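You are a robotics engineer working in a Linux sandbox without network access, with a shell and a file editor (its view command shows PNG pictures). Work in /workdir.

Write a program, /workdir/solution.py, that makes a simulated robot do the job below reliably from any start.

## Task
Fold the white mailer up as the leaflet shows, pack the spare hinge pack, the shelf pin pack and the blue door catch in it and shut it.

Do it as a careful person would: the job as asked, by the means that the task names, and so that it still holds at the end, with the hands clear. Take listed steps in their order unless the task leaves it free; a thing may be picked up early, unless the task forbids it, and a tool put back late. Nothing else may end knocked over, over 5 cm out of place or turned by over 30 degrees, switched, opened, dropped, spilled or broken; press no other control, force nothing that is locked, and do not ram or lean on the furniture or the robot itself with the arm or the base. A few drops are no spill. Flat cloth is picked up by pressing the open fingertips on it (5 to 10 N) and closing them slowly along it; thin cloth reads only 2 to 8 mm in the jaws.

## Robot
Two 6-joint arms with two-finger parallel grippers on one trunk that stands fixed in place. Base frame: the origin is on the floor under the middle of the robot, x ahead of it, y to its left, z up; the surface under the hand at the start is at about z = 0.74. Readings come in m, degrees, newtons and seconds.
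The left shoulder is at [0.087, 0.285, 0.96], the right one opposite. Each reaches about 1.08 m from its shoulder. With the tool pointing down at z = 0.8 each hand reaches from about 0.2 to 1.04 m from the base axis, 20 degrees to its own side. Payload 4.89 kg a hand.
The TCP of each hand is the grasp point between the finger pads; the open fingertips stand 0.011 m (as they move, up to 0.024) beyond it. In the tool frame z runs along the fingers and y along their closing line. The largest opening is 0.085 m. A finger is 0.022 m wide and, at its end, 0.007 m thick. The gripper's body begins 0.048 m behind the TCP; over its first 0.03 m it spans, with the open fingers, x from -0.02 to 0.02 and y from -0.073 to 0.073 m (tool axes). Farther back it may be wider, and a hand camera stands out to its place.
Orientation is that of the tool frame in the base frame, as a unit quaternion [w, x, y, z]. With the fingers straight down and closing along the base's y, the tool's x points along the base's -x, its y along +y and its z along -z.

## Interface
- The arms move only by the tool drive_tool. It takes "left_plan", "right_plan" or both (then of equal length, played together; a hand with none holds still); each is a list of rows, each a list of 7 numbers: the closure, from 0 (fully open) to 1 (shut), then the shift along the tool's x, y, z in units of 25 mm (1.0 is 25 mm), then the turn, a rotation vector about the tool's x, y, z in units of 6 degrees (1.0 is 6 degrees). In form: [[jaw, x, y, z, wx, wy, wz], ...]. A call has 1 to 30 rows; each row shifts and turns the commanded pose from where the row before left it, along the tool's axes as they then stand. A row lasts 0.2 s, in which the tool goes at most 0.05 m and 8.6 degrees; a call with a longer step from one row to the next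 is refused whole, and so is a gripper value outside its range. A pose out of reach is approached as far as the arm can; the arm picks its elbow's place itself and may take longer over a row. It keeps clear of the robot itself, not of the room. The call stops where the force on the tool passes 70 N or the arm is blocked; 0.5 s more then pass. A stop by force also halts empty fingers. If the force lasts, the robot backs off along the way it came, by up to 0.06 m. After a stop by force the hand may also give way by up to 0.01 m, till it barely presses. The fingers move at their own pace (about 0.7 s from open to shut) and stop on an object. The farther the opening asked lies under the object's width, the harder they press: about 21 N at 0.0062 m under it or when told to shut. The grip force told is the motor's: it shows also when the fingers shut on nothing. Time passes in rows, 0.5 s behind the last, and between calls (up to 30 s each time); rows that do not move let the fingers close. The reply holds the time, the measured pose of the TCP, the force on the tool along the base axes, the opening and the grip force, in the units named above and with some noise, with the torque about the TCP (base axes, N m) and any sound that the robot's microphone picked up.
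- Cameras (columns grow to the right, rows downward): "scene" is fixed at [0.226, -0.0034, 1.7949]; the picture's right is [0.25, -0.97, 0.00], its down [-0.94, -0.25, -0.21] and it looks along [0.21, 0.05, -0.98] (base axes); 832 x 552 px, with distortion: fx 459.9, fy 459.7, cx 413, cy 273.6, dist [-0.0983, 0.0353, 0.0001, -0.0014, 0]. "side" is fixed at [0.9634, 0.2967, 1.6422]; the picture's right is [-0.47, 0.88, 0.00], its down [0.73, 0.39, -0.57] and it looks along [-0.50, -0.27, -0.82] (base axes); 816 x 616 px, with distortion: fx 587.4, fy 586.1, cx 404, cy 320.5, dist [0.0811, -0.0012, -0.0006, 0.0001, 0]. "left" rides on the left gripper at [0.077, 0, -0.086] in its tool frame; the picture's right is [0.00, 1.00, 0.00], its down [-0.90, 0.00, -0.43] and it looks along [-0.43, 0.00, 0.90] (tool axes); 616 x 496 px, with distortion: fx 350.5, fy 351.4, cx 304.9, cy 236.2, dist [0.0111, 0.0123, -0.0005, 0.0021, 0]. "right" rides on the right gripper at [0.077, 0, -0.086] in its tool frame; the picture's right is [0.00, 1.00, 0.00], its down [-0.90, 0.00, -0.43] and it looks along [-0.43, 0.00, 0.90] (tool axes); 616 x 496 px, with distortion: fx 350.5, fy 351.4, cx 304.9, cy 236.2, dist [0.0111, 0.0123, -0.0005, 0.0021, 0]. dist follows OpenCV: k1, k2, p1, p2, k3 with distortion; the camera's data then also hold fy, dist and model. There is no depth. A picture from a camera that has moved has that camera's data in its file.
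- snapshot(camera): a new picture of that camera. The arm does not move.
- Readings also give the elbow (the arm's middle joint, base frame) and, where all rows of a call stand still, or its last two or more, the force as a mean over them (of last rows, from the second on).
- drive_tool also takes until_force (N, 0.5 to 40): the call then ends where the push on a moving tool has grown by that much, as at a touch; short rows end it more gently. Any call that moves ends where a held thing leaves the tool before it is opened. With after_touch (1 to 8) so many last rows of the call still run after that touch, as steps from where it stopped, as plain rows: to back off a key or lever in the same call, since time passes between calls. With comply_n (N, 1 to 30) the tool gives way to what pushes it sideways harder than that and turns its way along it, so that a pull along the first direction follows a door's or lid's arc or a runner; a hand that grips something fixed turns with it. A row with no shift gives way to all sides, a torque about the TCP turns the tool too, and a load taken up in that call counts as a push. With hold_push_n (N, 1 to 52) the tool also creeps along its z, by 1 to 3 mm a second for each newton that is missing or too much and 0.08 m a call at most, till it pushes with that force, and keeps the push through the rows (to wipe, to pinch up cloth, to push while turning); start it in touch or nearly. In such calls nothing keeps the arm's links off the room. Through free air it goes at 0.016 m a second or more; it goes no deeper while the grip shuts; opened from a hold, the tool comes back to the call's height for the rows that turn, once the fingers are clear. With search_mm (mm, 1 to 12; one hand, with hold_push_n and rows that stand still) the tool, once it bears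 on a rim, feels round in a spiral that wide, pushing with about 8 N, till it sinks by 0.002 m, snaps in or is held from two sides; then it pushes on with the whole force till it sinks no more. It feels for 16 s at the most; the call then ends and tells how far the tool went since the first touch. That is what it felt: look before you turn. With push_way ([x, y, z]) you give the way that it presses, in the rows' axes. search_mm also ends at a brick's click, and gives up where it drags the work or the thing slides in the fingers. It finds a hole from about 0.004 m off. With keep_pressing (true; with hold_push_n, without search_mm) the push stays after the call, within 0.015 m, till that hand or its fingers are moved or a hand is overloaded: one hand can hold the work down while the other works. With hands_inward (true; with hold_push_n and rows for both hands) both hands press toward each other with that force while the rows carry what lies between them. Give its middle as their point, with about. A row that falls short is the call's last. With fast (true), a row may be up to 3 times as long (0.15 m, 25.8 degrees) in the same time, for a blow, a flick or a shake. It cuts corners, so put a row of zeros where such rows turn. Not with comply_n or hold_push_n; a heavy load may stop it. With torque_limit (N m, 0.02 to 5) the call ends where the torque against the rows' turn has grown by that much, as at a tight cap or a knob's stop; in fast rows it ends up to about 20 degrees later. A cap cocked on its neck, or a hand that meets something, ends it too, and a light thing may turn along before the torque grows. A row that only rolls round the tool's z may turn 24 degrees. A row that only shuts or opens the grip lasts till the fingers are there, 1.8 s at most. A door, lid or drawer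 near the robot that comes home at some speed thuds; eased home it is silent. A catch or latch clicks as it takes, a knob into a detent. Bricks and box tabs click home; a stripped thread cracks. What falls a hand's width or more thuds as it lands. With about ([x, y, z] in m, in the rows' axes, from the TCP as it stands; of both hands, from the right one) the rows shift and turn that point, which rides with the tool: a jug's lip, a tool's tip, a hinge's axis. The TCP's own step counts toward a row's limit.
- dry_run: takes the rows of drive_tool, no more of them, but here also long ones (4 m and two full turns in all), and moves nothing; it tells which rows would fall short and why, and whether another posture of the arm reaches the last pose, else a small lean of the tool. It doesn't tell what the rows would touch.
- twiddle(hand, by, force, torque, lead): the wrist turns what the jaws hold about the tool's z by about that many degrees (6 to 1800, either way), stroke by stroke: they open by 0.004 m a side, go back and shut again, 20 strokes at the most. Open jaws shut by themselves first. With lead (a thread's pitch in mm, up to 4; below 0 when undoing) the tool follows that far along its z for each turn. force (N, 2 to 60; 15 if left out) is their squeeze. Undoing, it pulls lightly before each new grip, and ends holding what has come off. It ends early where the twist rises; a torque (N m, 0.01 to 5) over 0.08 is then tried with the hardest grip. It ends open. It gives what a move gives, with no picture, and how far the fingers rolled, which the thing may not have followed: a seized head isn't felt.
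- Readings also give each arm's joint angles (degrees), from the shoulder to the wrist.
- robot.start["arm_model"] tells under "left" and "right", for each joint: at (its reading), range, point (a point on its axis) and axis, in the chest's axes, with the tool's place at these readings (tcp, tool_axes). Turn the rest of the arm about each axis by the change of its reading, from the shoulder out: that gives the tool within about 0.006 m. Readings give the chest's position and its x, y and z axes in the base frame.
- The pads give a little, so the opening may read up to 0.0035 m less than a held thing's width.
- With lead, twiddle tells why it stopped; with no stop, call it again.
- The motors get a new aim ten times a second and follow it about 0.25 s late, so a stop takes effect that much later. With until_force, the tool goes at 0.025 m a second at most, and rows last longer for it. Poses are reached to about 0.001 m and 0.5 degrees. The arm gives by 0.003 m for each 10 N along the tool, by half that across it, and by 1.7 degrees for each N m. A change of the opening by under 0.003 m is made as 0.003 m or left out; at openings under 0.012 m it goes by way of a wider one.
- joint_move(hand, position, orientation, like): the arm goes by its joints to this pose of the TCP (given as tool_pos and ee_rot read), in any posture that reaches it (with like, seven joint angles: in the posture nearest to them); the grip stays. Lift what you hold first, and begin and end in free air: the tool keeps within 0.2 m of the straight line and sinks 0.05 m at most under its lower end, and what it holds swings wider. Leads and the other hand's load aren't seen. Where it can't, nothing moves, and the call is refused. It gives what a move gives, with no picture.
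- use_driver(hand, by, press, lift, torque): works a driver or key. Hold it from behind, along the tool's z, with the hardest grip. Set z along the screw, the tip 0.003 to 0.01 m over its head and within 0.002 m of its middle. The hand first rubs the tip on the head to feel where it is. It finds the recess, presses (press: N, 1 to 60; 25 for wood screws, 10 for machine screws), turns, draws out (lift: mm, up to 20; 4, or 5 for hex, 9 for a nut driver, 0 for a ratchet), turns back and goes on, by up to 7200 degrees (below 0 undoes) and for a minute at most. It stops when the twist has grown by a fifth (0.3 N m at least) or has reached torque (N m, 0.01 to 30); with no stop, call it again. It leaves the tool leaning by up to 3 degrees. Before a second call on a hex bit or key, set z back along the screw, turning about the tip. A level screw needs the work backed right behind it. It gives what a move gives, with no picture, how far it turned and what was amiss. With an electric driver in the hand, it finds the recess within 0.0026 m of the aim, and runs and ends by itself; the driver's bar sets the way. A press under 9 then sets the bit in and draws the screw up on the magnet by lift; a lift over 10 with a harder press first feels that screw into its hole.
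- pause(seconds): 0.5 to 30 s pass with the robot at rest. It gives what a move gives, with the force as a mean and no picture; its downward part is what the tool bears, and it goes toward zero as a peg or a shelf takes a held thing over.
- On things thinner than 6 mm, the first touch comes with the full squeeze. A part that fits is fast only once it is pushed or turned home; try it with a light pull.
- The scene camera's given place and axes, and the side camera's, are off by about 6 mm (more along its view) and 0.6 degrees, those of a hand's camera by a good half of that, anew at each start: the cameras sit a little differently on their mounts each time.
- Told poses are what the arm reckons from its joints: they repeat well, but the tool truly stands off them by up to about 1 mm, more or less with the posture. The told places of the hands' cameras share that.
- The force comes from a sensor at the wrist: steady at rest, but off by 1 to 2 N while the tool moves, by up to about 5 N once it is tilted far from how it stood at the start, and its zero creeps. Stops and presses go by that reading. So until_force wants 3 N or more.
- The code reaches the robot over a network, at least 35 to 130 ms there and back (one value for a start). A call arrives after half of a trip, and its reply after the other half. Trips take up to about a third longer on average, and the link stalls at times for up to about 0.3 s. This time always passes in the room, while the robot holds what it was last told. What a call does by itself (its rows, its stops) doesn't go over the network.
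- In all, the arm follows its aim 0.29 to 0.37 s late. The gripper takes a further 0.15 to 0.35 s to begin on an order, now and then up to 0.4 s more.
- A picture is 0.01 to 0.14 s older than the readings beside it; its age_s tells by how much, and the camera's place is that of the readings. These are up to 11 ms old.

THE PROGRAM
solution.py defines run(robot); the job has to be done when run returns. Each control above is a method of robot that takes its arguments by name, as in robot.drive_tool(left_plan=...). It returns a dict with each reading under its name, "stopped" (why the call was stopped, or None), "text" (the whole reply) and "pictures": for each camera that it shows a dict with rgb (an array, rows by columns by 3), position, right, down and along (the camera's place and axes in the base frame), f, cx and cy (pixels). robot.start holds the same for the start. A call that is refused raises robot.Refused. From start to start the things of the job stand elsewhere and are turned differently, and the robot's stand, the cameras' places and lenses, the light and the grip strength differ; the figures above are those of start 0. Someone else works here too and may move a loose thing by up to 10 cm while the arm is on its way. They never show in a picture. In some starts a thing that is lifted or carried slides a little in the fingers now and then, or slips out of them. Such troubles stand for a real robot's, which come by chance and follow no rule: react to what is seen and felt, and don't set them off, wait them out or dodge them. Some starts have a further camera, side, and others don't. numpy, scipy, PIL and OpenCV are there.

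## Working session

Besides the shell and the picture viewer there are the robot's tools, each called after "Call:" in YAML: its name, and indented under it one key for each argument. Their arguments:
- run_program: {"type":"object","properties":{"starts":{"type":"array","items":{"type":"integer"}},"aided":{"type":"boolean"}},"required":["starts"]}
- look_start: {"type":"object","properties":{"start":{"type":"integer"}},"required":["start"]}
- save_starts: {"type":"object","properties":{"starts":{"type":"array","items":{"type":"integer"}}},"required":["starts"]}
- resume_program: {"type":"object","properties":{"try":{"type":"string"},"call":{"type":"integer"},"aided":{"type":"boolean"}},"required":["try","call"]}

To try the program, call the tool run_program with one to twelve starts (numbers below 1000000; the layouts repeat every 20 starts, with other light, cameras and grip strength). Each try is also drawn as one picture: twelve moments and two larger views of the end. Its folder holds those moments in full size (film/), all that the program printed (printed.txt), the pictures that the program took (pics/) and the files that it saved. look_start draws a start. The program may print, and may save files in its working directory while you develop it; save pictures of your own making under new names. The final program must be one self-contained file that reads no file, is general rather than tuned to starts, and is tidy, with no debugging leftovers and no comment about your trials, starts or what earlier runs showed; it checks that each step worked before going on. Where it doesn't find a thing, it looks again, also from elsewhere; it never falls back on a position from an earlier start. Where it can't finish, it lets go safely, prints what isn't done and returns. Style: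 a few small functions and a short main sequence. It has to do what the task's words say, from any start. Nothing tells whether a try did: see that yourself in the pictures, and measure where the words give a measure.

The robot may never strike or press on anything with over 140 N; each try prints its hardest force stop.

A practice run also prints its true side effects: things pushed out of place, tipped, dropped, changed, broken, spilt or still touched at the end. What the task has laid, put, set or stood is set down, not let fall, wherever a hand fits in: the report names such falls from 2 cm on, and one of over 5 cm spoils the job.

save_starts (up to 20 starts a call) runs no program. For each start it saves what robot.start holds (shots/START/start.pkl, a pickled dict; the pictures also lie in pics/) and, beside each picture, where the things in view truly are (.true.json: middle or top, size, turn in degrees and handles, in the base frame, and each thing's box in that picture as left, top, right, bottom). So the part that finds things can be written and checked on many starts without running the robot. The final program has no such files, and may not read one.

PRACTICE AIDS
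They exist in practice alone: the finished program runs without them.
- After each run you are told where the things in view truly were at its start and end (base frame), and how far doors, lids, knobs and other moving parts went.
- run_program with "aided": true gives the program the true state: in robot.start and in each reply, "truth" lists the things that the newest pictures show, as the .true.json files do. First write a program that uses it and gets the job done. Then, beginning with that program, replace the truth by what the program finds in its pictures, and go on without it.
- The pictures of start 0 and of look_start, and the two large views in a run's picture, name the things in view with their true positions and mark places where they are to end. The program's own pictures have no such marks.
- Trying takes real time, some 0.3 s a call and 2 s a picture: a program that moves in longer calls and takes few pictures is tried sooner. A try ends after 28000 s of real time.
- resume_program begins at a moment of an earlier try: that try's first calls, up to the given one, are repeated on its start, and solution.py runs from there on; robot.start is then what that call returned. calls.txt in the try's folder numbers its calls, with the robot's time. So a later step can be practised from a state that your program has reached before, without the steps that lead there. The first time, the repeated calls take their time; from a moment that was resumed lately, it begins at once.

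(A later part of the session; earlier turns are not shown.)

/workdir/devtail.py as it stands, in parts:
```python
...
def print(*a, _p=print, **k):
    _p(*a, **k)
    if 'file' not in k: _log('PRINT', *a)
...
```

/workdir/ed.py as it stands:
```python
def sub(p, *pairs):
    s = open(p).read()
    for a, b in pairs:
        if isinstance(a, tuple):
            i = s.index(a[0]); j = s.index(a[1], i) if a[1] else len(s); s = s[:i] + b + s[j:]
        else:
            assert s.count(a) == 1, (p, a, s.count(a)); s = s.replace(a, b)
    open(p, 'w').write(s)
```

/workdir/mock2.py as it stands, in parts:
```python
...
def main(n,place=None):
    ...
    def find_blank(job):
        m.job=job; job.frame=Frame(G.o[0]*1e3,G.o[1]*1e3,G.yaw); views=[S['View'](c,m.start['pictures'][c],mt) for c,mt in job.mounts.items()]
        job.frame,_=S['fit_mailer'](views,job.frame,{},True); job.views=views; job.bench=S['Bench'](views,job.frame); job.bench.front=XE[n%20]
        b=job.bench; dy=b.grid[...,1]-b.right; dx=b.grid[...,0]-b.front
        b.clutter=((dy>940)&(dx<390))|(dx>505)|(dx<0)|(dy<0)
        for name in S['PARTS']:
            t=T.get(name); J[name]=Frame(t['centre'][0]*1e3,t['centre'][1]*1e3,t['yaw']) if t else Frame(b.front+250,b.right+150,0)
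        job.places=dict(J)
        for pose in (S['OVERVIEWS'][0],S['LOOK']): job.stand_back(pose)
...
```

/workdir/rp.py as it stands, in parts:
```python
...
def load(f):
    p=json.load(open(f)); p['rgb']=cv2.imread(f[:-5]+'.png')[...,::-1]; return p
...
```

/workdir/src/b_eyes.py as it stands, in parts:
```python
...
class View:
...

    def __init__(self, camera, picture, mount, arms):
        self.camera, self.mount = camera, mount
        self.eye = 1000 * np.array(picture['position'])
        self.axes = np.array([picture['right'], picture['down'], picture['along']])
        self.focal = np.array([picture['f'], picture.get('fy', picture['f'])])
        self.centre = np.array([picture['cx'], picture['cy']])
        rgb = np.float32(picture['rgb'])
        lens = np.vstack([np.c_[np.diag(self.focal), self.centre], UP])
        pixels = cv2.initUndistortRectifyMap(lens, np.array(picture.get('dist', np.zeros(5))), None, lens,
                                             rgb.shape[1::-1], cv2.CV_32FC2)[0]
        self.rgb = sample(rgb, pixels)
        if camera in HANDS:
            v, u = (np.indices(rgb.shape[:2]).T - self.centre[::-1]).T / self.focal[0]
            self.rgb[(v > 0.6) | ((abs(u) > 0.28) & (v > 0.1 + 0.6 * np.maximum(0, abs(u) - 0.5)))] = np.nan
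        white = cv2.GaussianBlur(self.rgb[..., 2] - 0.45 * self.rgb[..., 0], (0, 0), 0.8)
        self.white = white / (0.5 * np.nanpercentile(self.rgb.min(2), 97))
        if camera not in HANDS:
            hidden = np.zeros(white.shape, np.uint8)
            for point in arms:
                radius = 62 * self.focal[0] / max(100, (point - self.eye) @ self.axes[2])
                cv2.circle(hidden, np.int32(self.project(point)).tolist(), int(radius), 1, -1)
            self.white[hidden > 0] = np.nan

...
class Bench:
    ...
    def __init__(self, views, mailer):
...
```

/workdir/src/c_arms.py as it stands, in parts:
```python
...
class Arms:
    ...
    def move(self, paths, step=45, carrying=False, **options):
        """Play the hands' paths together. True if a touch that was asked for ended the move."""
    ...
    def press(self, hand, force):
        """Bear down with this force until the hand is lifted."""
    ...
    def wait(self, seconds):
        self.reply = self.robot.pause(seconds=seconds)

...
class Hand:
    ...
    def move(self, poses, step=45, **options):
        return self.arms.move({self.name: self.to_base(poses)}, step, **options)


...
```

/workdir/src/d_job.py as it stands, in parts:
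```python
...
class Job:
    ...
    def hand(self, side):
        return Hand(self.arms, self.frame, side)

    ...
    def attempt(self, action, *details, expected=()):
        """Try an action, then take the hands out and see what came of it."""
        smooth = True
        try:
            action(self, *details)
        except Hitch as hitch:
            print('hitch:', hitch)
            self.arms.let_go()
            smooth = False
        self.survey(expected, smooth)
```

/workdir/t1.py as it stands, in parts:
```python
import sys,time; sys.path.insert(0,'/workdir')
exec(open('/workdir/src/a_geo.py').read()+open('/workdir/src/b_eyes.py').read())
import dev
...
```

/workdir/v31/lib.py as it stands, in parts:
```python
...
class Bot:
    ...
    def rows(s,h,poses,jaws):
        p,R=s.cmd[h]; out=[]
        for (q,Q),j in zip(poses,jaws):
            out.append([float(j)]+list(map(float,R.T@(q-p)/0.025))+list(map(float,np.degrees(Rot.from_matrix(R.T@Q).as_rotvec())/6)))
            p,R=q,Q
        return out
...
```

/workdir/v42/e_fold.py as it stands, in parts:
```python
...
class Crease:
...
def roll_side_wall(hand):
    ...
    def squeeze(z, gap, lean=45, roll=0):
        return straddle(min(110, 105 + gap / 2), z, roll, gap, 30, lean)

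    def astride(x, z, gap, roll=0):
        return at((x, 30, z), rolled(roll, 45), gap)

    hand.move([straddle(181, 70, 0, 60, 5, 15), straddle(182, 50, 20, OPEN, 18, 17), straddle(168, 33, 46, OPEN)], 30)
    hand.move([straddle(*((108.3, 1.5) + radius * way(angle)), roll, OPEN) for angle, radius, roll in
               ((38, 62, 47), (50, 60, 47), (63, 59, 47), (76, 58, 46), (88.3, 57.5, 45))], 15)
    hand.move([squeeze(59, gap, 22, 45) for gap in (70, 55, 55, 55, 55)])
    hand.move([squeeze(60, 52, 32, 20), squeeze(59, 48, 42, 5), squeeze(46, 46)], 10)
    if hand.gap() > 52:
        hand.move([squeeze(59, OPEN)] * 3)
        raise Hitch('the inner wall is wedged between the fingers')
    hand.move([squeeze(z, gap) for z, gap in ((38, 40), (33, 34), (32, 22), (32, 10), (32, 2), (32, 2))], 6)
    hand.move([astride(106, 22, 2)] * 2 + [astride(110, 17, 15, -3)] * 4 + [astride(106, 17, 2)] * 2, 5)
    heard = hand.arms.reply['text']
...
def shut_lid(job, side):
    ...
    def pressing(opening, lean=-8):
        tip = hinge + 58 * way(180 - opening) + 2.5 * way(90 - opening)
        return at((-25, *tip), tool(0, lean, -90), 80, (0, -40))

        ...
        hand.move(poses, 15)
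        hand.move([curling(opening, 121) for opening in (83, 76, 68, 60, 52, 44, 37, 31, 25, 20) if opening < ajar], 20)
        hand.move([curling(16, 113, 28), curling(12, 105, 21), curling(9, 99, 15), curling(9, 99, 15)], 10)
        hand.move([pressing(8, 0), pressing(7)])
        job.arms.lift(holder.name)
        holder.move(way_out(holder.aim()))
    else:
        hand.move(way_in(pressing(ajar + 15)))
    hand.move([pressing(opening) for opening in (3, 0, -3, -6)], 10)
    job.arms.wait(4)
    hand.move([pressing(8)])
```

```bash
cd /workdir && python3 - <<'E'
import pickle,numpy as np
R=sum((pickle.load(open(f'/tmp/t13_{k}.pkl','rb')) for k in (0,1)),[])
print(len(R))
for v in (0,1):
    a=np.array([r[4][v][0] for r in R]); d=np.array([r[4][v][1] for r in R])
    print(v,'agree',np.percentile(a,(0,2,10,50)).round(2),'<.62:',(a<0.62).sum(),'dist',np.percentile(d,(50,90,99,100)).round(1),'wrong',sum(not r[4][v][2] for r in R),'hinge errs',sum(len(r[4][v][3]) for r in R))
for r in R:
    if any(not x[2] or x[3] or x[1]>4 for x in r[4]): print(r[0][9:],r[1],r[2],r[3],*[f'| {x[0]:.2f} {x[1]:.1f} {"ok" if x[2] else "WRONG"} {x[3]} {x[4]}' for x in r[4]])
E
grep -E "shut_lid|==" runs/038_start1015/log.txt | tail -42 | cut -c1-120 | head -24
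```

```text
227
0 agree [0.09 0.63 0.75 0.82] <.62: 4 dist [ 1.   1.8 27.4 88.5] wrong 0 hinge errs 27
1 agree [0.1  0.63 0.75 0.83] <.62: 4 dist [ 1.   1.8 23.1 88.3] wrong 0 hinge errs 26
1007 21 0 False | 0.85 0.8 ok {'tuck': (11, 0)} 0 | 0.87 0.8 ok {'tuck': (11, 0)} 0
1007 140 2 True | 0.76 1.9 ok {'Rfe': (3, -35)} 9 | 0.76 1.9 ok {'Rfe': (3, -35)} 9
1011 109 2 True | 0.86 1.9 ok {'F': (108, 88), 'Rfe': (-2, -26), 'Lfe': (-1, -26)} -7 | 0.93 1.8 ok {'F': (108, 88), 'Rfe': (-2, -26), 'Lfe': (-1, -26)} -6
1011 128 3 True | 0.69 1.0 ok {'F': (109, 79), 'Lfe': (107, 94)} 1 | 0.70 1.0 ok {'F': (109, 79), 'Lfe': (107, 94)} 2
1011 306 9 False | 0.60 0.2 ok {'tuck': (124, 54)} 5 | 0.60 0.2 ok {'tuck': (124, 54)} 5
1017 88 2 False | 0.86 16.6 ok {} 5 | 0.86 16.6 ok {} 5
1003 34 0 False | 0.10 88.5 ok {'B': (105, 0), 'tuck': (-16, 0)} -39 | 0.10 88.3 ok {'B': (105, 0), 'tuck': (-14, 0)} -34
1003 222 6 False | 0.62 1.3 ok {'Lwt': (90, 3)} 60 | 0.62 1.3 ok {'Lwt': (90, 3)} 60
1005 113 2 True | 0.72 1.8 ok {'Rfe': (3, -33)} 14 | 0.73 1.8 ok {'Rfe': (3, -33)} 19
1005 132 3 True | 0.73 0.9 ok {'Lfe': (111, 94), 'F': (110, 81)} 0 | 0.73 0.8 ok {'Lfe': (111, 94), 'F': (110, 81)} 0
1015 323 9 True | 0.87 1.2 ok {'tuck': (110, 91)} 39 | 0.87 1.2 ok {'tuck': (110, 91)} 39
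1015 331 9 True | 0.87 1.0 ok {'tuck': (110, 88)} 36 | 0.87 1.0 ok {'tuck': (110, 88)} 36
1015 339 9 True | 0.87 1.1 ok {'tuck': (110, 88)} 37 | 0.87 1.1 ok {'tuck': (110, 88)} 37
1015 347 9 True | 0.87 1.1 ok {'tuck': (112, 88)} 38 | 0.87 1.1 ok {'tuck': (112, 88)} 38
1015 355 9 True | 0.87 1.1 ok {'tuck': (112, 88)} 35 | 0.87 1.1 ok {'tuck': (112, 88)} 35
1015 363 9 True | 0.87 1.0 ok {'tuck': (111, 88)} 35 | 0.87 1.0 ok {'tuck': (111, 88)} 35
246 111 2 False | 0.81 0.6 ok {'F': (10, 0)} 2 | 0.81 0.6 ok {'F': (10, 0)} 2
246 211 5 False | 0.63 2.8 ok {'Rwt': (90, -14), 'Riw': (90, 78)} 91 | 0.63 2.8 ok {'Rwt': (90, -14), 'Riw': (90, 78)} 90
9 55 0 False | 0.12 31.2 ok {'F': (61, 0), 'B': (59, 0)} -59 | 0.17 25.4 ok {'B': (60, 0)} 15
9 67 0 False | 0.09 85.8 ok {'F': (-25, 0), 'B': (98, 0)} -66 | 0.10 85.9 ok {'F': (-23, 0), 'B': (98, 0)} -51
== survey @259 frame 526 18 -92.6 err -0.0 0.7 0.01 Rfe:100/90 Rbe:96/90 0.82/650 0.82/649
== survey @275 frame 526 18 -92.7 err 0.1 0.8 -0.06 Rfe:100/90 Rbe:96/90 0.81/648
== survey @291 frame 526 18 -92.6 err 0.1 0.8 0.04 Rfe:100/90 Rbe:96/90 0.81/643
== survey @307 frame 526 18 -92.6 err 0.1 0.7 0.00 Rfe:100/90 Rbe:96/90 0.82/646
[308] 622s hold<shut_lid l
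[310] 624s hold<shut_lid lF-1,-2,11
[312] 628s shut_lid<attempt r w67
[313] 631s shut_lid<attempt rF0,-1,4 w40 lid=1 tuck=110
[314] 634s shut_lid<attempt rF0,-4,6 w66 lid=66
[315] 636s shut_lid<attempt rF0,-2,4 w74 lid=75 tuck=100
[316] 637s shut_lid<attempt rF-0,-0,3 w81 B=91 lid=78
[317] 638s lift<shut_lid l
[318] 640s shut_lid<attempt l
[319] 641s shut_lid<attempt rF0,0,3 w81 lid=88 tuck=91
[320] 646s wait<shut_lid
[321] 647s shut_lid<attempt r w80
== survey @325 frame 526 18 -92.7 err -0.0 1.1 -0.04 tuck:110/91 Rfe:100/90 Rbe:96/90 0.84/566 0.87/605
[326] 656s shut_lid<attempt r w80
[327] 657s shut_lid<attempt rF1,0,4 w81 lid=91 tuck=88
[328] 662s wait<shut_lid
[329] 663s shut_lid<attempt r w80
== survey @333 frame 526 18 -92.7 err -0.2 1.0 -0.02 lid:83/91 tuck:110/88 Rfe:100/90 Rbe:96/90 0.84/562 0.87/598
[334] 671s shut_lid<attempt r w80
[335] 673s shut_lid<attempt r w80
```

```bash
cd /workdir && python3 - <<'E'
import glob,re
for r in sorted(glob.glob('runs/038_start*')):
    L=open(r+'/log.txt').read().split('\n'); A={}; rows=[]; cur=None
    for l in L:
        if l.startswith('['):
            for k,v in re.findall(r' (\w+)=(-?\d+)',l): A[k]=int(v)
            if 'roll_side_wall' in l or 'raise_side_wall' in l:
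                m=re.search(r'(raise|roll)_side_wall\S* ([lr])(F\S+)?( w\d+)?',l)
                if not m: continue
                s=m.group(2).upper()
                if cur is None: cur=[s]; rows.append(cur)
                cur.append((m.group(1)[1],A.get(s+'ow',0),A.get(s+'wt',0),A.get(s+'iw',0),m.group(4) or ''))
        elif l.startswith('=='): cur=None
    for c in rows:
        ra=[x for x in c[1:] if x[0]=='a'][-2:]; ro=[x for x in c[1:] if x[0]=='o'][:5]
        print(r[14:].rjust(4),c[0],' '.join('%d/%d/%d'%x[1:4] for x in ra),'|',' '.join('%d/%d/%d%s'%x[1:] for x in ro))
E
diff <(sed -n '/^def roll_side_wall/,/^def lock_side/p' v38/e_fold.py) <(sed -n '/^def roll_side_wall/,/^def lock_side/p' src/e_fold.py)
```

```text
1001 L 86/-2/22 41/-2/58 | 41/-2/58 90/-2/58 90/8/120 w46 90/50/126 w11 90/70/110 w9
1001 L 86/-2/21 41/-2/58 | 41/-2/58 90/-2/58 90/8/119 w45 90/49/127 w12 90/70/110 w9
1003 L 86/-2/22 41/-2/56 | 41/-2/56 90/-2/56 90/3/125 w44 90/53/125 w10 90/72/108 w9
1003 L 86/-2/21 42/-2/56 | 42/-2/56 90/-2/56 86/-2/125 w56 86/-2/129 w54 86/-2/135 w53
1003 L  | 50/3/89 90/3/86 90/9/116 w46 90/9/116 w47 90/46/128 w12
1004 L 86/-2/22 41/-2/60 | 41/-2/60 90/-2/60 90/8/121 w46 90/50/126 w11 90/68/112 w9
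1004 L 86/-2/22 41/-2/59 | 41/-2/59 90/-2/59 90/8/122 w46 90/49/126 w12 90/76/104 w10
1005 L 85/-2/22 41/-2/58 | 41/-2/58 90/-2/58 90/8/120 w48 90/48/127 w12 90/81/100 w10
1005 L 85/-2/22 41/-2/58 | 41/-2/58 89/-2/58 89/8/121 w47 89/46/128 w12 89/68/112 w9
1007 L 85/-2/22 41/-2/58 | 41/-2/58 90/-2/58 90/8/120 w46 90/54/124 w10 90/73/108 w10
1007 L 0/0/0 0/0/0 | 
1007 L 86/-2/22 41/-2/58 | 41/-2/58 90/-2/58 90/8/121 w46 90/49/126 w12 90/82/98 w10
1010 L 85/-2/23 41/-2/56 | 41/-2/56 89/-2/56 89/8/120 w47 89/58/120 w9 89/69/111 w9
1010 L 86/-2/21 42/-2/56 | 42/-2/56 90/-2/56 90/18/111 w46 90/56/123 w9 90/72/108 w9
1011 L 85/-2/22 41/-2/59 | 41/-2/59 89/-2/59 89/8/121 w46 89/46/128 w13 89/69/111 w9
1011 L 85/-2/22 41/-2/59 | 41/-2/59 90/-2/59 90/7/122 w45 90/7/122 w45 90/53/125 w10
1015 L 85/-2/23 41/-2/58 | 41/-2/58 89/-2/58 89/8/121 w46 89/52/125 w10 89/77/104 w10
1015 L 86/-2/22 41/-2/58 | 41/-2/58 90/-2/58 90/8/119 w45 90/48/127 w12 90/68/112 w9
1017 L 86/-2/21 41/-2/58 | 41/-2/58 90/-2/58 90/8/120 w45 90/47/127 w12 90/68/112 w9
1017 L 86/-2/22 41/-2/57 | 41/-2/57 90/-2/57 90/8/120 w46 90/53/124 w10 90/73/107 w10
 246 L 86/-2/22 41/-2/59 | 41/-2/59 90/-2/59 81/-14/117 w65 77/-8/126 w63 77/-16/132 w65
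 246 R  | 53/-8/98 90/-14/78 90/-1/127 w46 90/57/122 w9 90/70/110 w10
 246 L 87/-2/21 42/-2/59 | 42/-2/59 90/-2/59 90/9/119 w45 90/57/123 w9 90/70/110 w9
 254 L 86/-2/21 41/-2/58 | 41/-2/58 90/-2/58 90/8/120 w46 90/50/126 w11 90/68/112 w9
 254 L 85/-2/23 41/-2/55 | 41/-2/55 89/-2/55 89/15/116 w46 89/55/124 w10 89/82/98 w10
   9 L 86/-2/22 41/-2/58 | 41/-2/58 90/-2/58 90/8/121 w46 90/48/127 w12 90/72/108 w9
   9 L 85/-2/22 41/-2/57 | 41/-2/57 90/-2/57 90/8/120 w45 90/50/126 w11 90/68/112 w9
15,16c15,19
<     hand.move([squeeze(59, 70, 22, 45), squeeze(59, 55, 22, 45), squeeze(59, 55, 22, 45), squeeze(60, 52, 32, 20),
<                squeeze(59, 48, 42, 5), squeeze(46, 46)], 10)
---
>     hand.move([squeeze(59, gap, 22, 45) for gap in (70, 55, 55, 55, 55)])
>     hand.move([squeeze(60, 52, 32, 20), squeeze(59, 48, 42, 5), squeeze(46, 46)], 10)
>     if hand.gap() > 52:
>         hand.move([squeeze(59, OPEN)] * 3)
>         raise Hitch('the inner wall is wedged between the fingers')
```

```bash
cd /workdir && python3 - <<'E'
from ed import sub
sub('src/e_fold.py',
 ("((38, 62, 47), (50, 60, 47), (63, 59, 47), (76, 58, 46), (88.3, 57.5, 45))], 15)","((38, 62, 47), (50, 60, 48), (63, 59, 50), (76, 58, 53), (88.3, 57.5, 56))], 15)"),
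 ("hand.move([squeeze(59, gap, 22, 45) for gap in (70, 55, 55, 55, 55)])","hand.move([squeeze(59, gap, 22, 56) for gap in (70, 55, 55, 55, 55)])"),
 ("hand.move([squeeze(60, 52, 32, 20), squeeze(59, 48, 42, 5), squeeze(46, 46)], 10)","hand.move([squeeze(59, 54, 24, 40), squeeze(60, 52, 32, 20), squeeze(59, 48, 42, 5), squeeze(46, 46)], 10)"),
 ("""    hand.move([pressing(opening) for opening in (3, 0, -3, -6)], 10)
    job.arms.wait(4)
    hand.move([pressing(8)])""","""    hand.move([pressing(opening) for opening in (3, 0, -3)], 10)
    job.arms.press(hand.name, 14)
    job.arms.wait(4)"""))
E
./build; grep -n "S\['View'\]" mock2.py smoke.py | cut -c1-80; sed -i "s/S\['View'\](c,m.start\['pictures'\]\[c\],mt)/job.view(c,m.start)/" mock2.py; sed -n 32,50p mock.py; cat smoke.py | head -30
```

```text
1303 solution.py
mock2.py:76:        m.job=job; job.frame=Frame(G.o[0]*1e3,G.o[1]*1e3,G.yaw); vie
    def reply(s,**k):
        r={'stopped':None,'text':'','clock':s.t,'truth':s.T,'pictures':{}}
        for h in s.kin:
            r.update({h+'_tool_pos':list(s.P[h][0]),h+'_ee_rot':R2quat(s.P[h][1]),h+'_contact_force':[0,0,0],h+'_moment':[0,0,0],h+'_gripper_width':s.w[h],h+'_grasp_force':0,h+'_joint angles':list(np.insert(s.q[h],2,0))})
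        for h in s.kin:
            p,R=s.P[h]
            if p[2]+R[2,2]*0.0242<0.7396 and h in s.dir: r[h+'_contact_force']=list(-20*s.dir[h]); r[h+'_tool_pos']=list(p-0.007*s.dir[h])
        r.update(k); return r
    def drive_tool(s,left_plan=None,right_plan=None,**kw):
        s.calls+=1
        s.moving=[h for h,p in (('left',left_plan),('right',right_plan)) if p]
        if left_plan and right_plan: assert len(left_plan)==len(right_plan)
        N=len(left_plan or right_plan); assert 1<=N<=30; k=3 if kw.get('fast') else 1; said=set(); worst={}
        for i in range(N//2+1 if 'until_force' in kw and N>1 else N):
            for h,plan in (('left',left_plan),('right',right_plan)):
                if not plan: continue
                r=np.array(plan[i]); p,R=s.P[h]
                assert 0<=r[0]<=1 and np.linalg.norm(r[1:4])*0.025<=0.05*k and (np.linalg.norm(r[4:])*6<=8.6*k or (abs(r[4])+abs(r[5])<1e-6 and abs(r[6])*6<=24)),r
                d=R@r[1:4]*[1,1,0]
import sys,os,runpy; sys.path.insert(0,'/workdir'); os.environ['MOCK']='1'
import numpy as np, mock2, dev
class M(mock2.M2):
    def stack(s): return [f for f in mock2.traceback.extract_stack() if f.filename.endswith('solution.py')]
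    def gaps2(s,n): return []
os.makedirs('/tmp/mock',exist_ok=True); os.chdir('/tmp/mock'); os.system('rm -f log.txt *.pkl')
m=M(int(sys.argv[1])); runpy.run_path('/workdir/solution.py')['run'](m)
```

```bash
cd /workdir && sed -i "s/r={'stopped':None,'text':'','clock':s.t,'truth':s.T,'pictures':{}}/r={'stopped':None,'text':'','clock':s.t,'truth':s.T,'pictures':{},'chest position':s.start['chest position'],'chest axes':s.start['chest axes']}/" mock.py; export OMP_NUM_THREADS=1; (LINE=60 timeout 500 python3 mock2.py 6 > /tmp/m6.txt 2>&1 &) ; LINE=-20 timeout 500 python3 mock2.py 2 > /tmp/m2.txt 2>&1; sleep 15; cat /tmp/m6.txt /tmp/m2.txt | grep -E "REACH|roll_side|shut_lid|start|Error|line" | cut -c1-200
```

```text
NEAR roll_side_wall:930<lock_side:953<attempt:729<make_fold:1273 | r.pad-Rbe=-1@7, r.link-Rfe=-0@7
NEAR roll_side_wall:931<lock_side:953<attempt:729<make_fold:1273 | r.pad-Rfe=3@5, r.link-Rfe=-1@4, r.pad-Rbe=-1@5, r.link-Rbe=-0@2, r.palm-Rfe=0@9
NEAR roll_side_wall:934<lock_side:953<attempt:729<make_fold:1273 | r.pad-Rfe=2@2, r.link-Rfe=-1@1, r.palm-Rfe=-1@1, r.pad-Rbe=-1@0, r.link-Rbe=-1@0
NEAR roll_side_wall:938<lock_side:953<attempt:729<make_fold:1273 | r.palm-Rfe=-1@0
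NEAR roll_side_wall:930<lock_side:953<attempt:729<make_fold:1273 | l.pad-Lbe=-1@6, l.link-Lfe=-1@7, l.pad-Lfe=1@7
NEAR roll_side_wall:931<lock_side:953<attempt:729<make_fold:1273 | l.pad-Lfe=-1@4, l.link-Lfe=-1@9, l.pad-Lbe=-1@2, l.link-Lbe=-1@9, l.palm-Lfe=2@9
NEAR roll_side_wall:934<lock_side:953<attempt:729<make_fold:1273 | l.pad-Lfe=-1@2, l.link-Lfe=-1@2, l.palm-Lfe=-1@0, l.pad-Lbe=-1@0, l.link-Lbe=-1@2
NEAR roll_side_wall:938<lock_side:953<attempt:729<make_fold:1273 | l.palm-Lfe=-0@0
pick spare 469 403 -90 lean 10; pick shelf 494 -353 -81 lean 10; pick blue  521 -262 -160 lean 10; NEAR hold:722<shut_lid:986<attempt:729<make_fold:1273 | l.pad-Low=-1@3, l.pad-Lwt=-1@3, l.pad-Liw=-1@
NEAR press:546<hold:723<shut_lid:986<attempt:729<make_fold:1273 | l.pad-Lfe=0@0, l.pad-Low=-1@0, l.pad-Lwt=-1@0, l.pad-Liw=-1@0
start 6 calls 215 time 500
NEAR roll_side_wall:930<lock_side:953<attempt:729<make_fold:1273 | r.pad-Rbe=-1@7, r.link-Rfe=-0@7
NEAR roll_side_wall:931<lock_side:953<attempt:729<make_fold:1273 | r.pad-Rfe=3@5, r.link-Rfe=-1@4, r.pad-Rbe=-1@5, r.link-Rbe=-0@2, r.palm-Rfe=0@9
NEAR roll_side_wall:934<lock_side:953<attempt:729<make_fold:1273 | r.pad-Rfe=2@2, r.link-Rfe=-1@1, r.palm-Rfe=-1@1, r.pad-Rbe=-1@0, r.link-Rbe=-1@0
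NEAR roll_side_wall:934<lock_side:953<attempt:729<make_fold:1273 | r.palm-F=3@1, r.pad-Rfe=1@1, r.link-Rfe=-1@1, r.palm-Rfe=-1@0, r.pad-Rbe=-1@1, r.link-Rbe=-1@0
NEAR roll_side_wall:938<lock_side:953<attempt:729<make_fold:1273 | r.palm-F=3@0, r.palm-Rfe=-1@0
NEAR roll_side_wall:930<lock_side:953<attempt:729<make_fold:1273 | l.pad-Lbe=-1@6, l.link-Lfe=-1@7, l.pad-Lfe=1@7
NEAR roll_side_wall:931<lock_side:953<attempt:729<make_fold:1273 | l.pad-Lfe=-1@4, l.link-Lfe=-1@9, l.pad-Lbe=-1@2, l.link-Lbe=-1@9, l.palm-Lfe=2@9
NEAR roll_side_wall:934<lock_side:953<attempt:729<make_fold:1273 | l.pad-Lfe=-1@2, l.link-Lfe=-1@2, l.palm-Lfe=-1@0, l.pad-Lbe=-1@0, l.link-Lbe=-1@2
NEAR roll_side_wall:938<lock_side:953<attempt:729<make_fold:1273 | l.palm-Lfe=-0@0
pick spare 725 296 -90 lean 10; pick shelf 644 -480 -146 lean 10; pick blue  813 -276 -173 lean 10; NEAR hold:722<shut_lid:986<attempt:729<make_fold:1273 | l.pad-Low=-1@3, l.pad-Lwt=-1@3, l.pad-Liw=-1
NEAR press:546<hold:723<shut_lid:986<attempt:729<make_fold:1273 | l.pad-Lfe=0@0, l.pad-Low=-1@0, l.pad-Lwt=-1@0, l.pad-Liw=-1@0
start 2 calls 221 time 526
```

```bash
cd /workdir && python3 - <<'E'
from ed import sub
sub('src/b_eyes.py',("def __init__(self, camera, picture, mount, arms):","def __init__(self, camera, picture, mount, links):"),("for point in arms:","for point in links:"))
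sub('src/d_job.py',("print('hitch:', hitch)","print(f'A step went wrong: {hitch}.')"))
E
./build; python3 -m pyflakes solution.py 2>&1 | head; awk 'length>130' solution.py | wc -l; rm -rf v43; cp -r src v43; FAST=2 OMP_NUM_THREADS=1 timeout 400 python3 mock2.py 3 | tail -2 | cut -c1-200
```

```text
1303 solution.py
python3.13: No module named pyflakes
0
pick spare 585 320 -55 lean 10; aside to 614 344; slide 528 -86 4 > 450 20 -90 [[-124, 178], [138, -101]]; slide 450 20 -90 > 520 20 -90 [[-209, 0], [209, 0]]; pick spare 614 344 -90 lean 10; pick she
start 3 calls 218 time 506
```

Call:
run_program:
  starts: [3003,3004,3005,3007,3010,3011,3015,3017,3018,3019,3002,3014]

```text
start 3003: the program ran to its end; ended at 718 s after 361 calls; force stops 0; side effects: none; picture: runs/043_start3003/film.png
truly, at the start (base frame, m): white mailer middle [0.528, -0.085, 0.741], turned 4.0 degrees; spare hinge pack middle [0.586, 0.32, 0.75], turned -145.0 degrees; white mailer inside top [0.528, -0.081, 0.743], turned 4.0 degrees; shelf pin pack middle [0.525, -0.32, 0.749], turned -154.0 degrees; blue door catch middle [0.514, -0.453, 0.748], turned -35.0 degrees; white mailer right lid wing middle [0.635, 0.119, 0.741], turned to 0.0 degrees (shut 90.0, open 0.0); white mailer tuck flap middle [0.508, 0.202, 0.741], turned to -0.0 degrees (shut 90.0, open 0.0); white mailer lid middle [0.514, 0.109, 0.741], turned to 0.0 degrees (shut 90.0, open 0.0); white mailer right back ear middle [0.656, 0.021, 0.741], turned to 0.0 degrees (shut 90.0, open 0.0); white mailer back wall middle [0.521, 0.013, 0.741], turned to -0.0 degrees (shut 90.0, open 0.0); white mailer left lid wing middle [0.394, 0.102, 0.741], turned to 0.0 degrees (shut 90.0, open 0.0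); white mailer right outer wall middle [0.668, -0.075, 0.741], turned to 0.0 degrees (shut 90.0, open 0.0); white mailer right wall top middle [0.702, -0.073, 0.741], turned to 0.0 degrees (shut 90.0, open 0.0); white mailer left back ear middle [0.387, 0.002, 0.741], turned to 0.0 degrees (shut 90.0, open 0.0); white mailer right inner wall middle [0.737, -0.07, 0.741], turned to 0.0 degrees (shut 90.0, open 0.0); white mailer front wall middle [0.535, -0.182, 0.741], turned to 0.0 degrees (shut 90.0, open 0.0)
truly, at the end (base frame, m): white mailer middle [0.514, 0.02, 0.741], turned -88.0 degrees; spare hinge pack middle [0.513, 0.056, 0.753], turned -178.0 degrees; white mailer inside top [0.518, 0.021, 0.743], turned -88.0 degrees; shelf pin pack middle [0.532, -0.016, 0.752], turned -179.0 degrees; blue door catch middle [0.479, -0.014, 0.751], turned -88.0 degrees; white mailer right wall top middle [0.517, -0.085, 0.804], turned to 93.2 degrees (shut 90.0, open 0.0); white mailer left wall top middle [0.51, 0.126, 0.804], turned to 93.0 degrees (shut 90.0, open 0.0); white mailer right lid wing middle [0.516, -0.075, 0.779], turned to 94.4 degrees (shut 90.0, open 0.0); white mailer right outer wall middle [0.517, -0.088, 0.773], turned to 89.6 degrees (shut 90.0, open 0.0); white mailer left lid wing middle [0.51, 0.116, 0.779], turned to 93.0 degrees (shut 90.0, open 0.0); white mailer left outer wall middle [0.51, 0.129, 0.773], turned to 89.6 degrees (shut 90.0, open 0.0); white mailer right inner wall middle [0.517, -0.081, 0.773], turned to 86.2 degrees (shut 90.0, open 0.0); white mailer left back ear middle [0.546, 0.126, 0.771], turned to 90.0 degrees (shut 90.0, open 0.0); white mailer right back ear middle [0.553, -0.083, 0.771], turned to 89.6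 degrees (shut 90.0, open 0.0); white mailer left inner wall middle [0.51, 0.122, 0.773], turned to 86.4 degrees (shut 90.0, open 0.0); white mailer right front ear middle [0.48, -0.086, 0.772], turned to 89.6 degrees (shut 90.0, open 0.0)
truly, parts that move: white mailer right lid wing turns from 90 (shut) to 0 (open) degrees: 0 at the start, 0 to 168.4 on the way, 94.4 at the end; white mailer tuck flap turns from 90 (shut) to 0 (open) degrees: -0 at the start, -0 to 118.3 on the way, 88.8 at the end; white mailer lid turns from 90 (shut) to 0 (open) degrees: 0 at the start, -4.2 to 90.8 on the way, 90.8 at the end; white mailer right back ear turns from 90 (shut) to 0 (open) degrees: 0 at the start, -47.7 to 162.4 on the way, 89.6 at the end; white mailer back wall turns from 90 (shut) to 0 (open) degrees: -0 at the start, -0 to 154 on the way, 91.2 at the end; white mailer left lid wing turns from 90 (shut) to 0 (open) degrees: 0 at the start, 0 to 165.7 on the way, 93 at the end; white mailer right outer wall turns from 90 (shut) to 0 (open) degrees: 0 at the start, -1.5 to 90.5 on the way, 89.6 at the end; white mailer right wall top turns from 90 (shut) to 0 (open) degrees: 0 at the start, -2.2 to 93.5 on the way, 93.2 at the end
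A step went wrong: the right hand finds nothing to press on.
The mailer is folded, packed and shut.

start 3004: the program ran to its end; ended at 612 s after 311 calls; force stops 0; side effects: none; picture: runs/043_start3004/film.png
truly, at the start (base frame, m): white mailer middle [0.574, -0.01, 0.741], turned -102.0 degrees; spare hinge pack middle [0.536, 0.395, 0.75], turned 120.0 degrees; white mailer inside top [0.578, -0.011, 0.743], turned -102.0 degrees; shelf pin pack middle [0.54, -0.313, 0.749], turned -103.0 degrees; blue door catch middle [0.737, -0.284, 0.748], turned -76.0 degrees; white mailer left inner wall middle [0.617, 0.195, 0.741], turned to 0.0 degrees (shut 90.0, open 0.0); white mailer left wall top middle [0.61, 0.161, 0.741], turned to 0.0 degrees (shut 90.0, open 0.0); white mailer right inner wall middle [0.531, -0.214, 0.741], turned to 0.0 degrees (shut 90.0, open 0.0); white mailer left outer wall middle [0.603, 0.127, 0.741], turned to 0.0 degrees (shut 90.0, open 0.0); white mailer right wall top middle [0.538, -0.181, 0.741], turned to 0.0 degrees (shut 90.0, open 0.0); white mailer left front ear middle [0.507, 0.142, 0.741], turned to -0.0 degrees (shut 90.0, open 0.0); white mailer right outer wall middle [0.545, -0.147, 0.741], turned to 0.0 degrees (shut 90.0, open 0.0); white mailer right back ear middle [0.641, -0.162, 0.741], turned to 0.0 degrees (shut 90.0, open 0.0); white mailer left back ear middle [0.696, 0.102, 0.741], turned to 0.0 degrees (shut 90.0, open 0.0); white mailer right front ear middle [0.452, -0.122, 0.741], turned to -0.0 degrees (shut 90.0, open 0.0); white mailer right lid wing middle [0.741, -0.168, 0.741], turned to 0.0 degrees (shut 90.0, open 0.0)
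truly, at the end (base frame, m): white mailer middle [0.568, 0.021, 0.741], turned -90.0 degrees; spare hinge pack middle [0.572, 0.056, 0.753], turned 179.0 degrees; white mailer inside top [0.572, 0.021, 0.743], turned -90.0 degrees; shelf pin pack middle [0.587, -0.015, 0.752], turned 180.0 degrees; blue door catch middle [0.538, -0.012, 0.751], turned -89.0 degrees; white mailer left wall top middle [0.568, 0.126, 0.805], turned to 88.7 degrees (shut 90.0, open 0.0); white mailer right wall top middle [0.569, -0.084, 0.804], turned to 91.0 degrees (shut 90.0, open 0.0); white mailer left lid wing middle [0.568, 0.116, 0.779], turned to 94.9 degrees (shut 90.0, open 0.0); white mailer right lid wing middle [0.568, -0.074, 0.779], turned to 94.9 degrees (shut 90.0, open 0.0); white mailer right outer wall middle [0.569, -0.087, 0.773], turned to 89.6 degrees (shut 90.0, open 0.0); white mailer left outer wall middle [0.568, 0.13, 0.773], turned to 89.6 degrees (shut 90.0, open 0.0); white mailer left back ear middle [0.604, 0.127, 0.771], turned to 89.6 degrees (shut 90.0, open 0.0); white mailer right back ear middle [0.605, -0.084, 0.771], turned to 89.6 degrees (shut 90.0, open 0.0); white mailer left inner wall middle [0.568, 0.123, 0.774], turned to 90.7 degrees (shut 90.0, open 0.0); white mailer right inner wall middle [0.569, -0.08, 0.773], turned to 88.3 degrees (shut 90.0, open 0.0); white mailer right front ear middle [0.532, -0.084, 0.772], turned to 89.6 degrees (shut 90.0, open 0.0)
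truly, parts that move: white mailer left inner wall turns from 90 (shut) to 0 (open) degrees: 0 at the start, 0 to 131.8 on the way, 90.7 at the end; white mailer left wall top turns from 90 (shut) to 0 (open) degrees: 0 at the start, -2.3 to 88.7 on the way, 88.7 at the end; white mailer right inner wall turns from 90 (shut) to 0 (open) degrees: 0 at the start, 0 to 132 on the way, 88.3 at the end; white mailer left outer wall turns from 90 (shut) to 0 (open) degrees: 0 at the start, 0 to 90.5 on the way, 89.6 at the end; white mailer right wall top turns from 90 (shut) to 0 (open) degrees: 0 at the start, -2.2 to 91.4 on the way, 91 at the end; white mailer left front ear turns from 90 (shut) to 0 (open) degrees: -0 at the start, -69.7 to 167.5 on the way, 89.6 at the end; white mailer right outer wall turns from 90 (shut) to 0 (open) degrees: 0 at the start, -0.8 to 90.5 on the way, 89.6 at the end; white mailer right back ear turns from 90 (shut) to 0 (open) degrees: 0 at the start, -46.6 to 163.3 on the way, 89.6 at the end
The mailer is folded, packed and shut.

start 3005: the program ran to its end; ended at 606 s after 298 calls; force stops 0; side effects: none; picture: runs/043_start3005/film.png
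truly, at the start (base frame, m): white mailer middle [0.547, -0.028, 0.741], turned -110.0 degrees; spare hinge pack middle [0.541, 0.335, 0.75], turned -58.0 degrees; white mailer inside top [0.551, -0.03, 0.743], turned -110.0 degrees; shelf pin pack middle [0.501, -0.416, 0.749], turned 119.0 degrees; blue door catch middle [0.73, -0.316, 0.748], turned -136.0 degrees; white mailer left front ear middle [0.501, 0.131, 0.741], turned to -0.0 degrees (shut 90.0, open 0.0); white mailer left wall top middle [0.606, 0.136, 0.741], turned to 0.0 degrees (shut 90.0, open 0.0); white mailer left outer wall middle [0.594, 0.104, 0.741], turned to 0.0 degrees (shut 90.0, open 0.0); white mailer left inner wall middle [0.617, 0.169, 0.741], turned to 0.0 degrees (shut 90.0, open 0.0); white mailer left back ear middle [0.683, 0.066, 0.741], turned to 0.0 degrees (shut 90.0, open 0.0); white mailer front wall middle [0.455, 0.004, 0.741], turned to 0.0 degrees (shut 90.0, open 0.0); white mailer right inner wall middle [0.477, -0.225, 0.741], turned to 0.0 degrees (shut 90.0, open 0.0); white mailer right wall top middle [0.488, -0.193, 0.741], turned to 0.0 degrees (shut 90.0, open 0.0); white mailer back wall middle [0.64, -0.061, 0.741], turned to -0.0 degrees (shut 90.0, open 0.0); white mailer right outer wall middle [0.5, -0.16, 0.741], turned to 0.0 degrees (shut 90.0, open 0.0); white mailer right back ear middle [0.593, -0.188, 0.741], turned to 0.0 degrees (shut 90.0, open 0.0)
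truly, at the end (base frame, m): white mailer middle [0.564, -0.021, 0.741], turned -91.0 degrees; spare hinge pack middle [0.565, 0.013, 0.753], turned -2.0 degrees; white mailer inside top [0.568, -0.021, 0.743], turned -91.0 degrees; shelf pin pack middle [0.583, -0.058, 0.752], turned 179.0 degrees; blue door catch middle [0.534, -0.053, 0.751], turned -91.0 degrees; white mailer left wall top middle [0.566, 0.085, 0.804], turned to 90.6 degrees (shut 90.0, open 0.0); white mailer right wall top middle [0.561, -0.126, 0.805], turned to 87.9 degrees (shut 90.0, open 0.0); white mailer left lid wing middle [0.565, 0.074, 0.779], turned to 95.0 degrees (shut 90.0, open 0.0); white mailer left outer wall middle [0.566, 0.088, 0.773], turned to 89.6 degrees (shut 90.0, open 0.0); white mailer right lid wing middle [0.561, -0.115, 0.779], turned to 95.3 degrees (shut 90.0, open 0.0); white mailer right outer wall middle [0.561, -0.129, 0.773], turned to 89.6 degrees (shut 90.0, open 0.0); white mailer left inner wall middle [0.566, 0.081, 0.773], turned to 88.7 degrees (shut 90.0, open 0.0); white mailer right back ear middle [0.597, -0.126, 0.771], turned to 89.6 degrees (shut 90.0, open 0.0); white mailer right inner wall middle [0.561, -0.122, 0.774], turned to 91.5 degrees (shut 90.0, open 0.0); white mailer left back ear middle [0.602, 0.084, 0.771], turned to 89.6 degrees (shut 90.0, open 0.0); white mailer left front ear middle [0.529, 0.085, 0.772], turned to 89.6 degrees (shut 90.0, open 0.0)
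truly, parts that move: white mailer left front ear turns from 90 (shut) to 0 (open) degrees: -0 at the start, -55.5 to 168.7 on the way, 89.6 at the end; white mailer left wall top turns from 90 (shut) to 0 (open) degrees: 0 at the start, -2.3 to 90.7 on the way, 90.6 at the end; white mailer left outer wall turns from 90 (shut) to 0 (open) degrees: 0 at the start, 0 to 90.5 on the way, 89.6 at the end; white mailer left inner wall turns from 90 (shut) to 0 (open) degrees: 0 at the start, 0 to 129.5 on the way, 88.7 at the end; white mailer left back ear turns from 90 (shut) to 0 (open) degrees: 0 at the start, -44.5 to 163.6 on the way, 89.6 at the end; white mailer front wall turns from 90 (shut) to 0 (open) degrees: 0 at the start, 0 to 154.1 on the way, 89.2 at the end; white mailer right inner wall turns from 90 (shut) to 0 (open) degrees: 0 at the start, 0 to 131.1 on the way, 91.5 at the end; white mailer right wall top turns from 90 (shut) to 0 (open) degrees: 0 at the start, -2.3 to 88.1 on the way, 87.9 at the end
A step went wrong: the right hand finds nothing to press on.
The mailer is folded, packed and shut.

start 3007: the program ran to its end; ended at 709 s after 363 calls; force stops 0; side effects: spares box on the floor; spare pin pack on the floor; picture: runs/043_start3007/film.png
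truly, at the start (base frame, m): white mailer middle [0.508, 0.157, 0.741], turned -121.0 degrees; spare hinge pack middle [0.462, 0.442, 0.75], turned 163.0 degrees; white mailer inside top [0.511, 0.155, 0.743], turned -121.0 degrees; shelf pin pack middle [0.514, -0.295, 0.749], turned 80.0 degrees; blue door catch middle [0.572, -0.105, 0.748], turned -26.0 degrees; white mailer left inner wall middle [0.617, 0.336, 0.741], turned to 0.0 degrees (shut 90.0, open 0.0); white mailer left wall top middle [0.599, 0.306, 0.741], turned to 0.0 degrees (shut 90.0, open 0.0); white mailer left outer wall middle [0.581, 0.277, 0.741], turned to 0.0 degrees (shut 90.0, open 0.0); white mailer left back ear middle [0.661, 0.222, 0.741], turned to 0.0 degrees (shut 90.0, open 0.0); white mailer left front ear middle [0.495, 0.323, 0.741], turned to -0.0 degrees (shut 90.0, open 0.0); white mailer left lid wing middle [0.738, 0.158, 0.741], turned to 0.0 degrees (shut 90.0, open 0.0); top tray middle [0.6, 0.64, 0.755], turned -90.0 degrees; white mailer right lid wing middle [0.612, -0.048, 0.741], turned to 0.0 degrees (shut 90.0, open 0.0); white mailer right back ear middle [0.52, -0.008, 0.741], turned to 0.0 degrees (shut 90.0, open 0.0); white mailer right inner wall middle [0.399, -0.021, 0.741], turned to 0.0 degrees (shut 90.0, open 0.0); white mailer right wall top middle [0.417, 0.008, 0.741], turned to 0.0 degrees (shut 90.0, open 0.0)
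truly, at the end (base frame, m): white mailer middle [0.716, -0.35, 0.075], turned -116.0 degrees; spare hinge pack middle [0.561, -0.314, 0.75], turned -175.0 degrees; white mailer inside top [0.717, -0.351, 0.071], turned -116.0 degrees; shelf pin pack middle [0.57, -0.287, 0.021], turned 114.0 degrees; blue door catch middle [0.67, -0.206, 0.748], turned -90.0 degrees
truly, parts that move: white mailer left inner wall turns from 90 (shut) to 0 (open) degrees: 0 at the start, 0 to 131.9 on the way, 53.1 at the end; white mailer left wall top turns from 90 (shut) to 0 (open) degrees: 0 at the start, -2.2 to 11.4 on the way, -0.2 at the end; white mailer left outer wall turns from 90 (shut) to 0 (open) degrees: 0 at the start, 0 to 90.5 on the way, 0 at the end; white mailer left back ear turns from 90 (shut) to 0 (open) degrees: 0 at the start, -48.2 to 163.9 on the way, 92.3 at the end; white mailer left front ear turns from 90 (shut) to 0 (open) degrees: -0 at the start, -70.5 to 168.1 on the way, 92.9 at the end; white mailer left lid wing turns from 90 (shut) to 0 (open) degrees: 0 at the start, -3.6 to 169.5 on the way, 94.2 at the end; white mailer right lid wing turns from 90 (shut) to 0 (open) degrees: 0 at the start, 0 to 171.3 on the way, 95.7 at the end; white mailer right back ear turns from 90 (shut) to 0 (open) degrees: 0 at the start, -48.2 to 162 on the way, 89.6 at the end
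A step went wrong: the inner wall is wedged between the fingers.
A step went wrong: the fingers landed on something beside the spare hinge pack.
Stopped: the mailer cannot be made out. Not done: pack the spare hinge pack, pack the shelf pin pack, pack the blue door catch, shut the lid.

start 3010: the program ran to its end; ended at 663 s after 335 calls; force stops 0; side effects: none; picture: runs/043_start3010/film.png
truly, at the start (base frame, m): white mailer middle [0.565, 0.08, 0.741], turned -110.0 degrees; spare hinge pack middle [0.568, 0.403, 0.75], turned 83.0 degrees; white mailer inside top [0.569, 0.079, 0.743], turned -110.0 degrees; shelf pin pack middle [0.525, -0.25, 0.749], turned -109.0 degrees; blue door catch middle [0.622, -0.214, 0.748], turned 1.0 degrees; white mailer right inner wall middle [0.494, -0.116, 0.741], turned to 0.0 degrees (shut 90.0, open 0.0); white mailer right wall top middle [0.506, -0.084, 0.741], turned to 0.0 degrees (shut 90.0, open 0.0); white mailer right back ear middle [0.61, -0.079, 0.741], turned to 0.0 degrees (shut 90.0, open 0.0); white mailer right outer wall middle [0.518, -0.051, 0.741], turned to 0.0 degrees (shut 90.0, open 0.0); white mailer right front ear middle [0.428, -0.013, 0.741], turned to -0.0 degrees (shut 90.0, open 0.0); white mailer right lid wing middle [0.709, -0.1, 0.741], turned to 0.0 degrees (shut 90.0, open 0.0); white mailer left front ear middle [0.52, 0.24, 0.741], turned to -0.0 degrees (shut 90.0, open 0.0); white mailer back wall middle [0.658, 0.047, 0.741], turned to -0.0 degrees (shut 90.0, open 0.0); white mailer left wall top middle [0.625, 0.245, 0.741], turned to 0.0 degrees (shut 90.0, open 0.0); white mailer left outer wall middle [0.613, 0.212, 0.741], turned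 to 0.0 degrees (shut 90.0, open 0.0); white mailer left inner wall middle [0.636, 0.277, 0.741], turned to 0.0 degrees (shut 90.0, open 0.0)
truly, at the end (base frame, m): white mailer middle [0.574, 0.02, 0.741], turned -90.0 degrees; spare hinge pack middle [0.578, 0.053, 0.753], turned 0.0 degrees; white mailer inside top [0.578, 0.02, 0.743], turned -90.0 degrees; shelf pin pack middle [0.596, -0.019, 0.752], turned -180.0 degrees; blue door catch middle [0.543, -0.015, 0.751], turned 90.0 degrees; white mailer left wall top middle [0.575, 0.125, 0.805], turned to 88.2 degrees (shut 90.0, open 0.0); white mailer right wall top middle [0.573, -0.085, 0.804], turned to 91.5 degrees (shut 90.0, open 0.0); white mailer left lid wing middle [0.574, 0.114, 0.779], turned to 95.4 degrees (shut 90.0, open 0.0); white mailer left outer wall middle [0.575, 0.128, 0.773], turned to 89.6 degrees (shut 90.0, open 0.0); white mailer right lid wing middle [0.573, -0.076, 0.779], turned to 93.5 degrees (shut 90.0, open 0.0); white mailer right outer wall middle [0.573, -0.089, 0.773], turned to 89.6 degrees (shut 90.0, open 0.0); white mailer left inner wall middle [0.575, 0.121, 0.774], turned to 91.2 degrees (shut 90.0, open 0.0); white mailer left back ear middle [0.61, 0.125, 0.771], turned to 89.6 degrees (shut 90.0, open 0.0); white mailer right back ear middle [0.609, -0.086, 0.771], turned to 89.6 degrees (shut 90.0, open 0.0); white mailer right inner wall middle [0.573, -0.082, 0.773], turned to 87.9 degrees (shut 90.0, open 0.0); white mailer left front ear middle [0.538, 0.125, 0.772], turned to 89.6 degrees (shut 90.0, open 0.0)
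truly, parts that move: white mailer right inner wall turns from 90 (shut) to 0 (open) degrees: 0 at the start, 0 to 131.5 on the way, 87.9 at the end; white mailer right wall top turns from 90 (shut) to 0 (open) degrees: 0 at the start, -2.4 to 91.8 on the way, 91.5 at the end; white mailer right back ear turns from 90 (shut) to 0 (open) degrees: 0 at the start, -45.3 to 164.5 on the way, 89.6 at the end; white mailer right outer wall turns from 90 (shut) to 0 (open) degrees: 0 at the start, -0.7 to 90.5 on the way, 89.6 at the end; white mailer right front ear turns from 90 (shut) to 0 (open) degrees: -0 at the start, -67.6 to 165.7 on the way, 89.6 at the end; white mailer right lid wing turns from 90 (shut) to 0 (open) degrees: 0 at the start, 0 to 166.6 on the way, 93.5 at the end; white mailer left front ear turns from 90 (shut) to 0 (open) degrees: -0 at the start, -67.6 to 170.7 on the way, 89.6 at the end; white mailer back wall turns from 90 (shut) to 0 (open) degrees: -0 at the start, -0 to 153.4 on the way, 91.2 at the end
A step went wrong: the right hand finds nothing to press on.
The mailer is folded, packed and shut.

start 3011: the program ran to its end; ended at 650 s after 321 calls; force stops 0; side effects: none; picture: runs/043_start3011/film.png
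truly, at the start (base frame, m): white mailer middle [0.507, -0.035, 0.741], turned -108.0 degrees; spare hinge pack middle [0.554, 0.301, 0.75], turned -160.0 degrees; white mailer inside top [0.511, -0.036, 0.743], turned -108.0 degrees; shelf pin pack middle [0.473, -0.409, 0.749], turned -25.0 degrees; blue door catch middle [0.556, -0.341, 0.748], turned -32.0 degrees; white mailer left inner wall middle [0.572, 0.164, 0.741], turned to 0.0 degrees (shut 90.0, open 0.0); white mailer left wall top middle [0.561, 0.131, 0.741], turned to 0.0 degrees (shut 90.0, open 0.0); white mailer left outer wall middle [0.55, 0.098, 0.741], turned to 0.0 degrees (shut 90.0, open 0.0); white mailer left front ear middle [0.457, 0.123, 0.741], turned to -0.0 degrees (shut 90.0, open 0.0); white mailer left back ear middle [0.641, 0.063, 0.741], turned to 0.0 degrees (shut 90.0, open 0.0); white mailer right inner wall middle [0.443, -0.234, 0.741], turned to 0.0 degrees (shut 90.0, open 0.0); white mailer front wall middle [0.414, -0.005, 0.741], turned to 0.0 degrees (shut 90.0, open 0.0); white mailer right back ear middle [0.558, -0.193, 0.741], turned to 0.0 degrees (shut 90.0, open 0.0); white mailer right wall top middle [0.453, -0.202, 0.741], turned to 0.0 degrees (shut 90.0, open 0.0); white mailer right lid wing middle [0.656, -0.21, 0.741], turned to 0.0 degrees (shut 90.0, open 0.0); white mailer back wall middle [0.601, -0.065, 0.741], turned to -0.0 degrees (shut 90.0, open 0.0)
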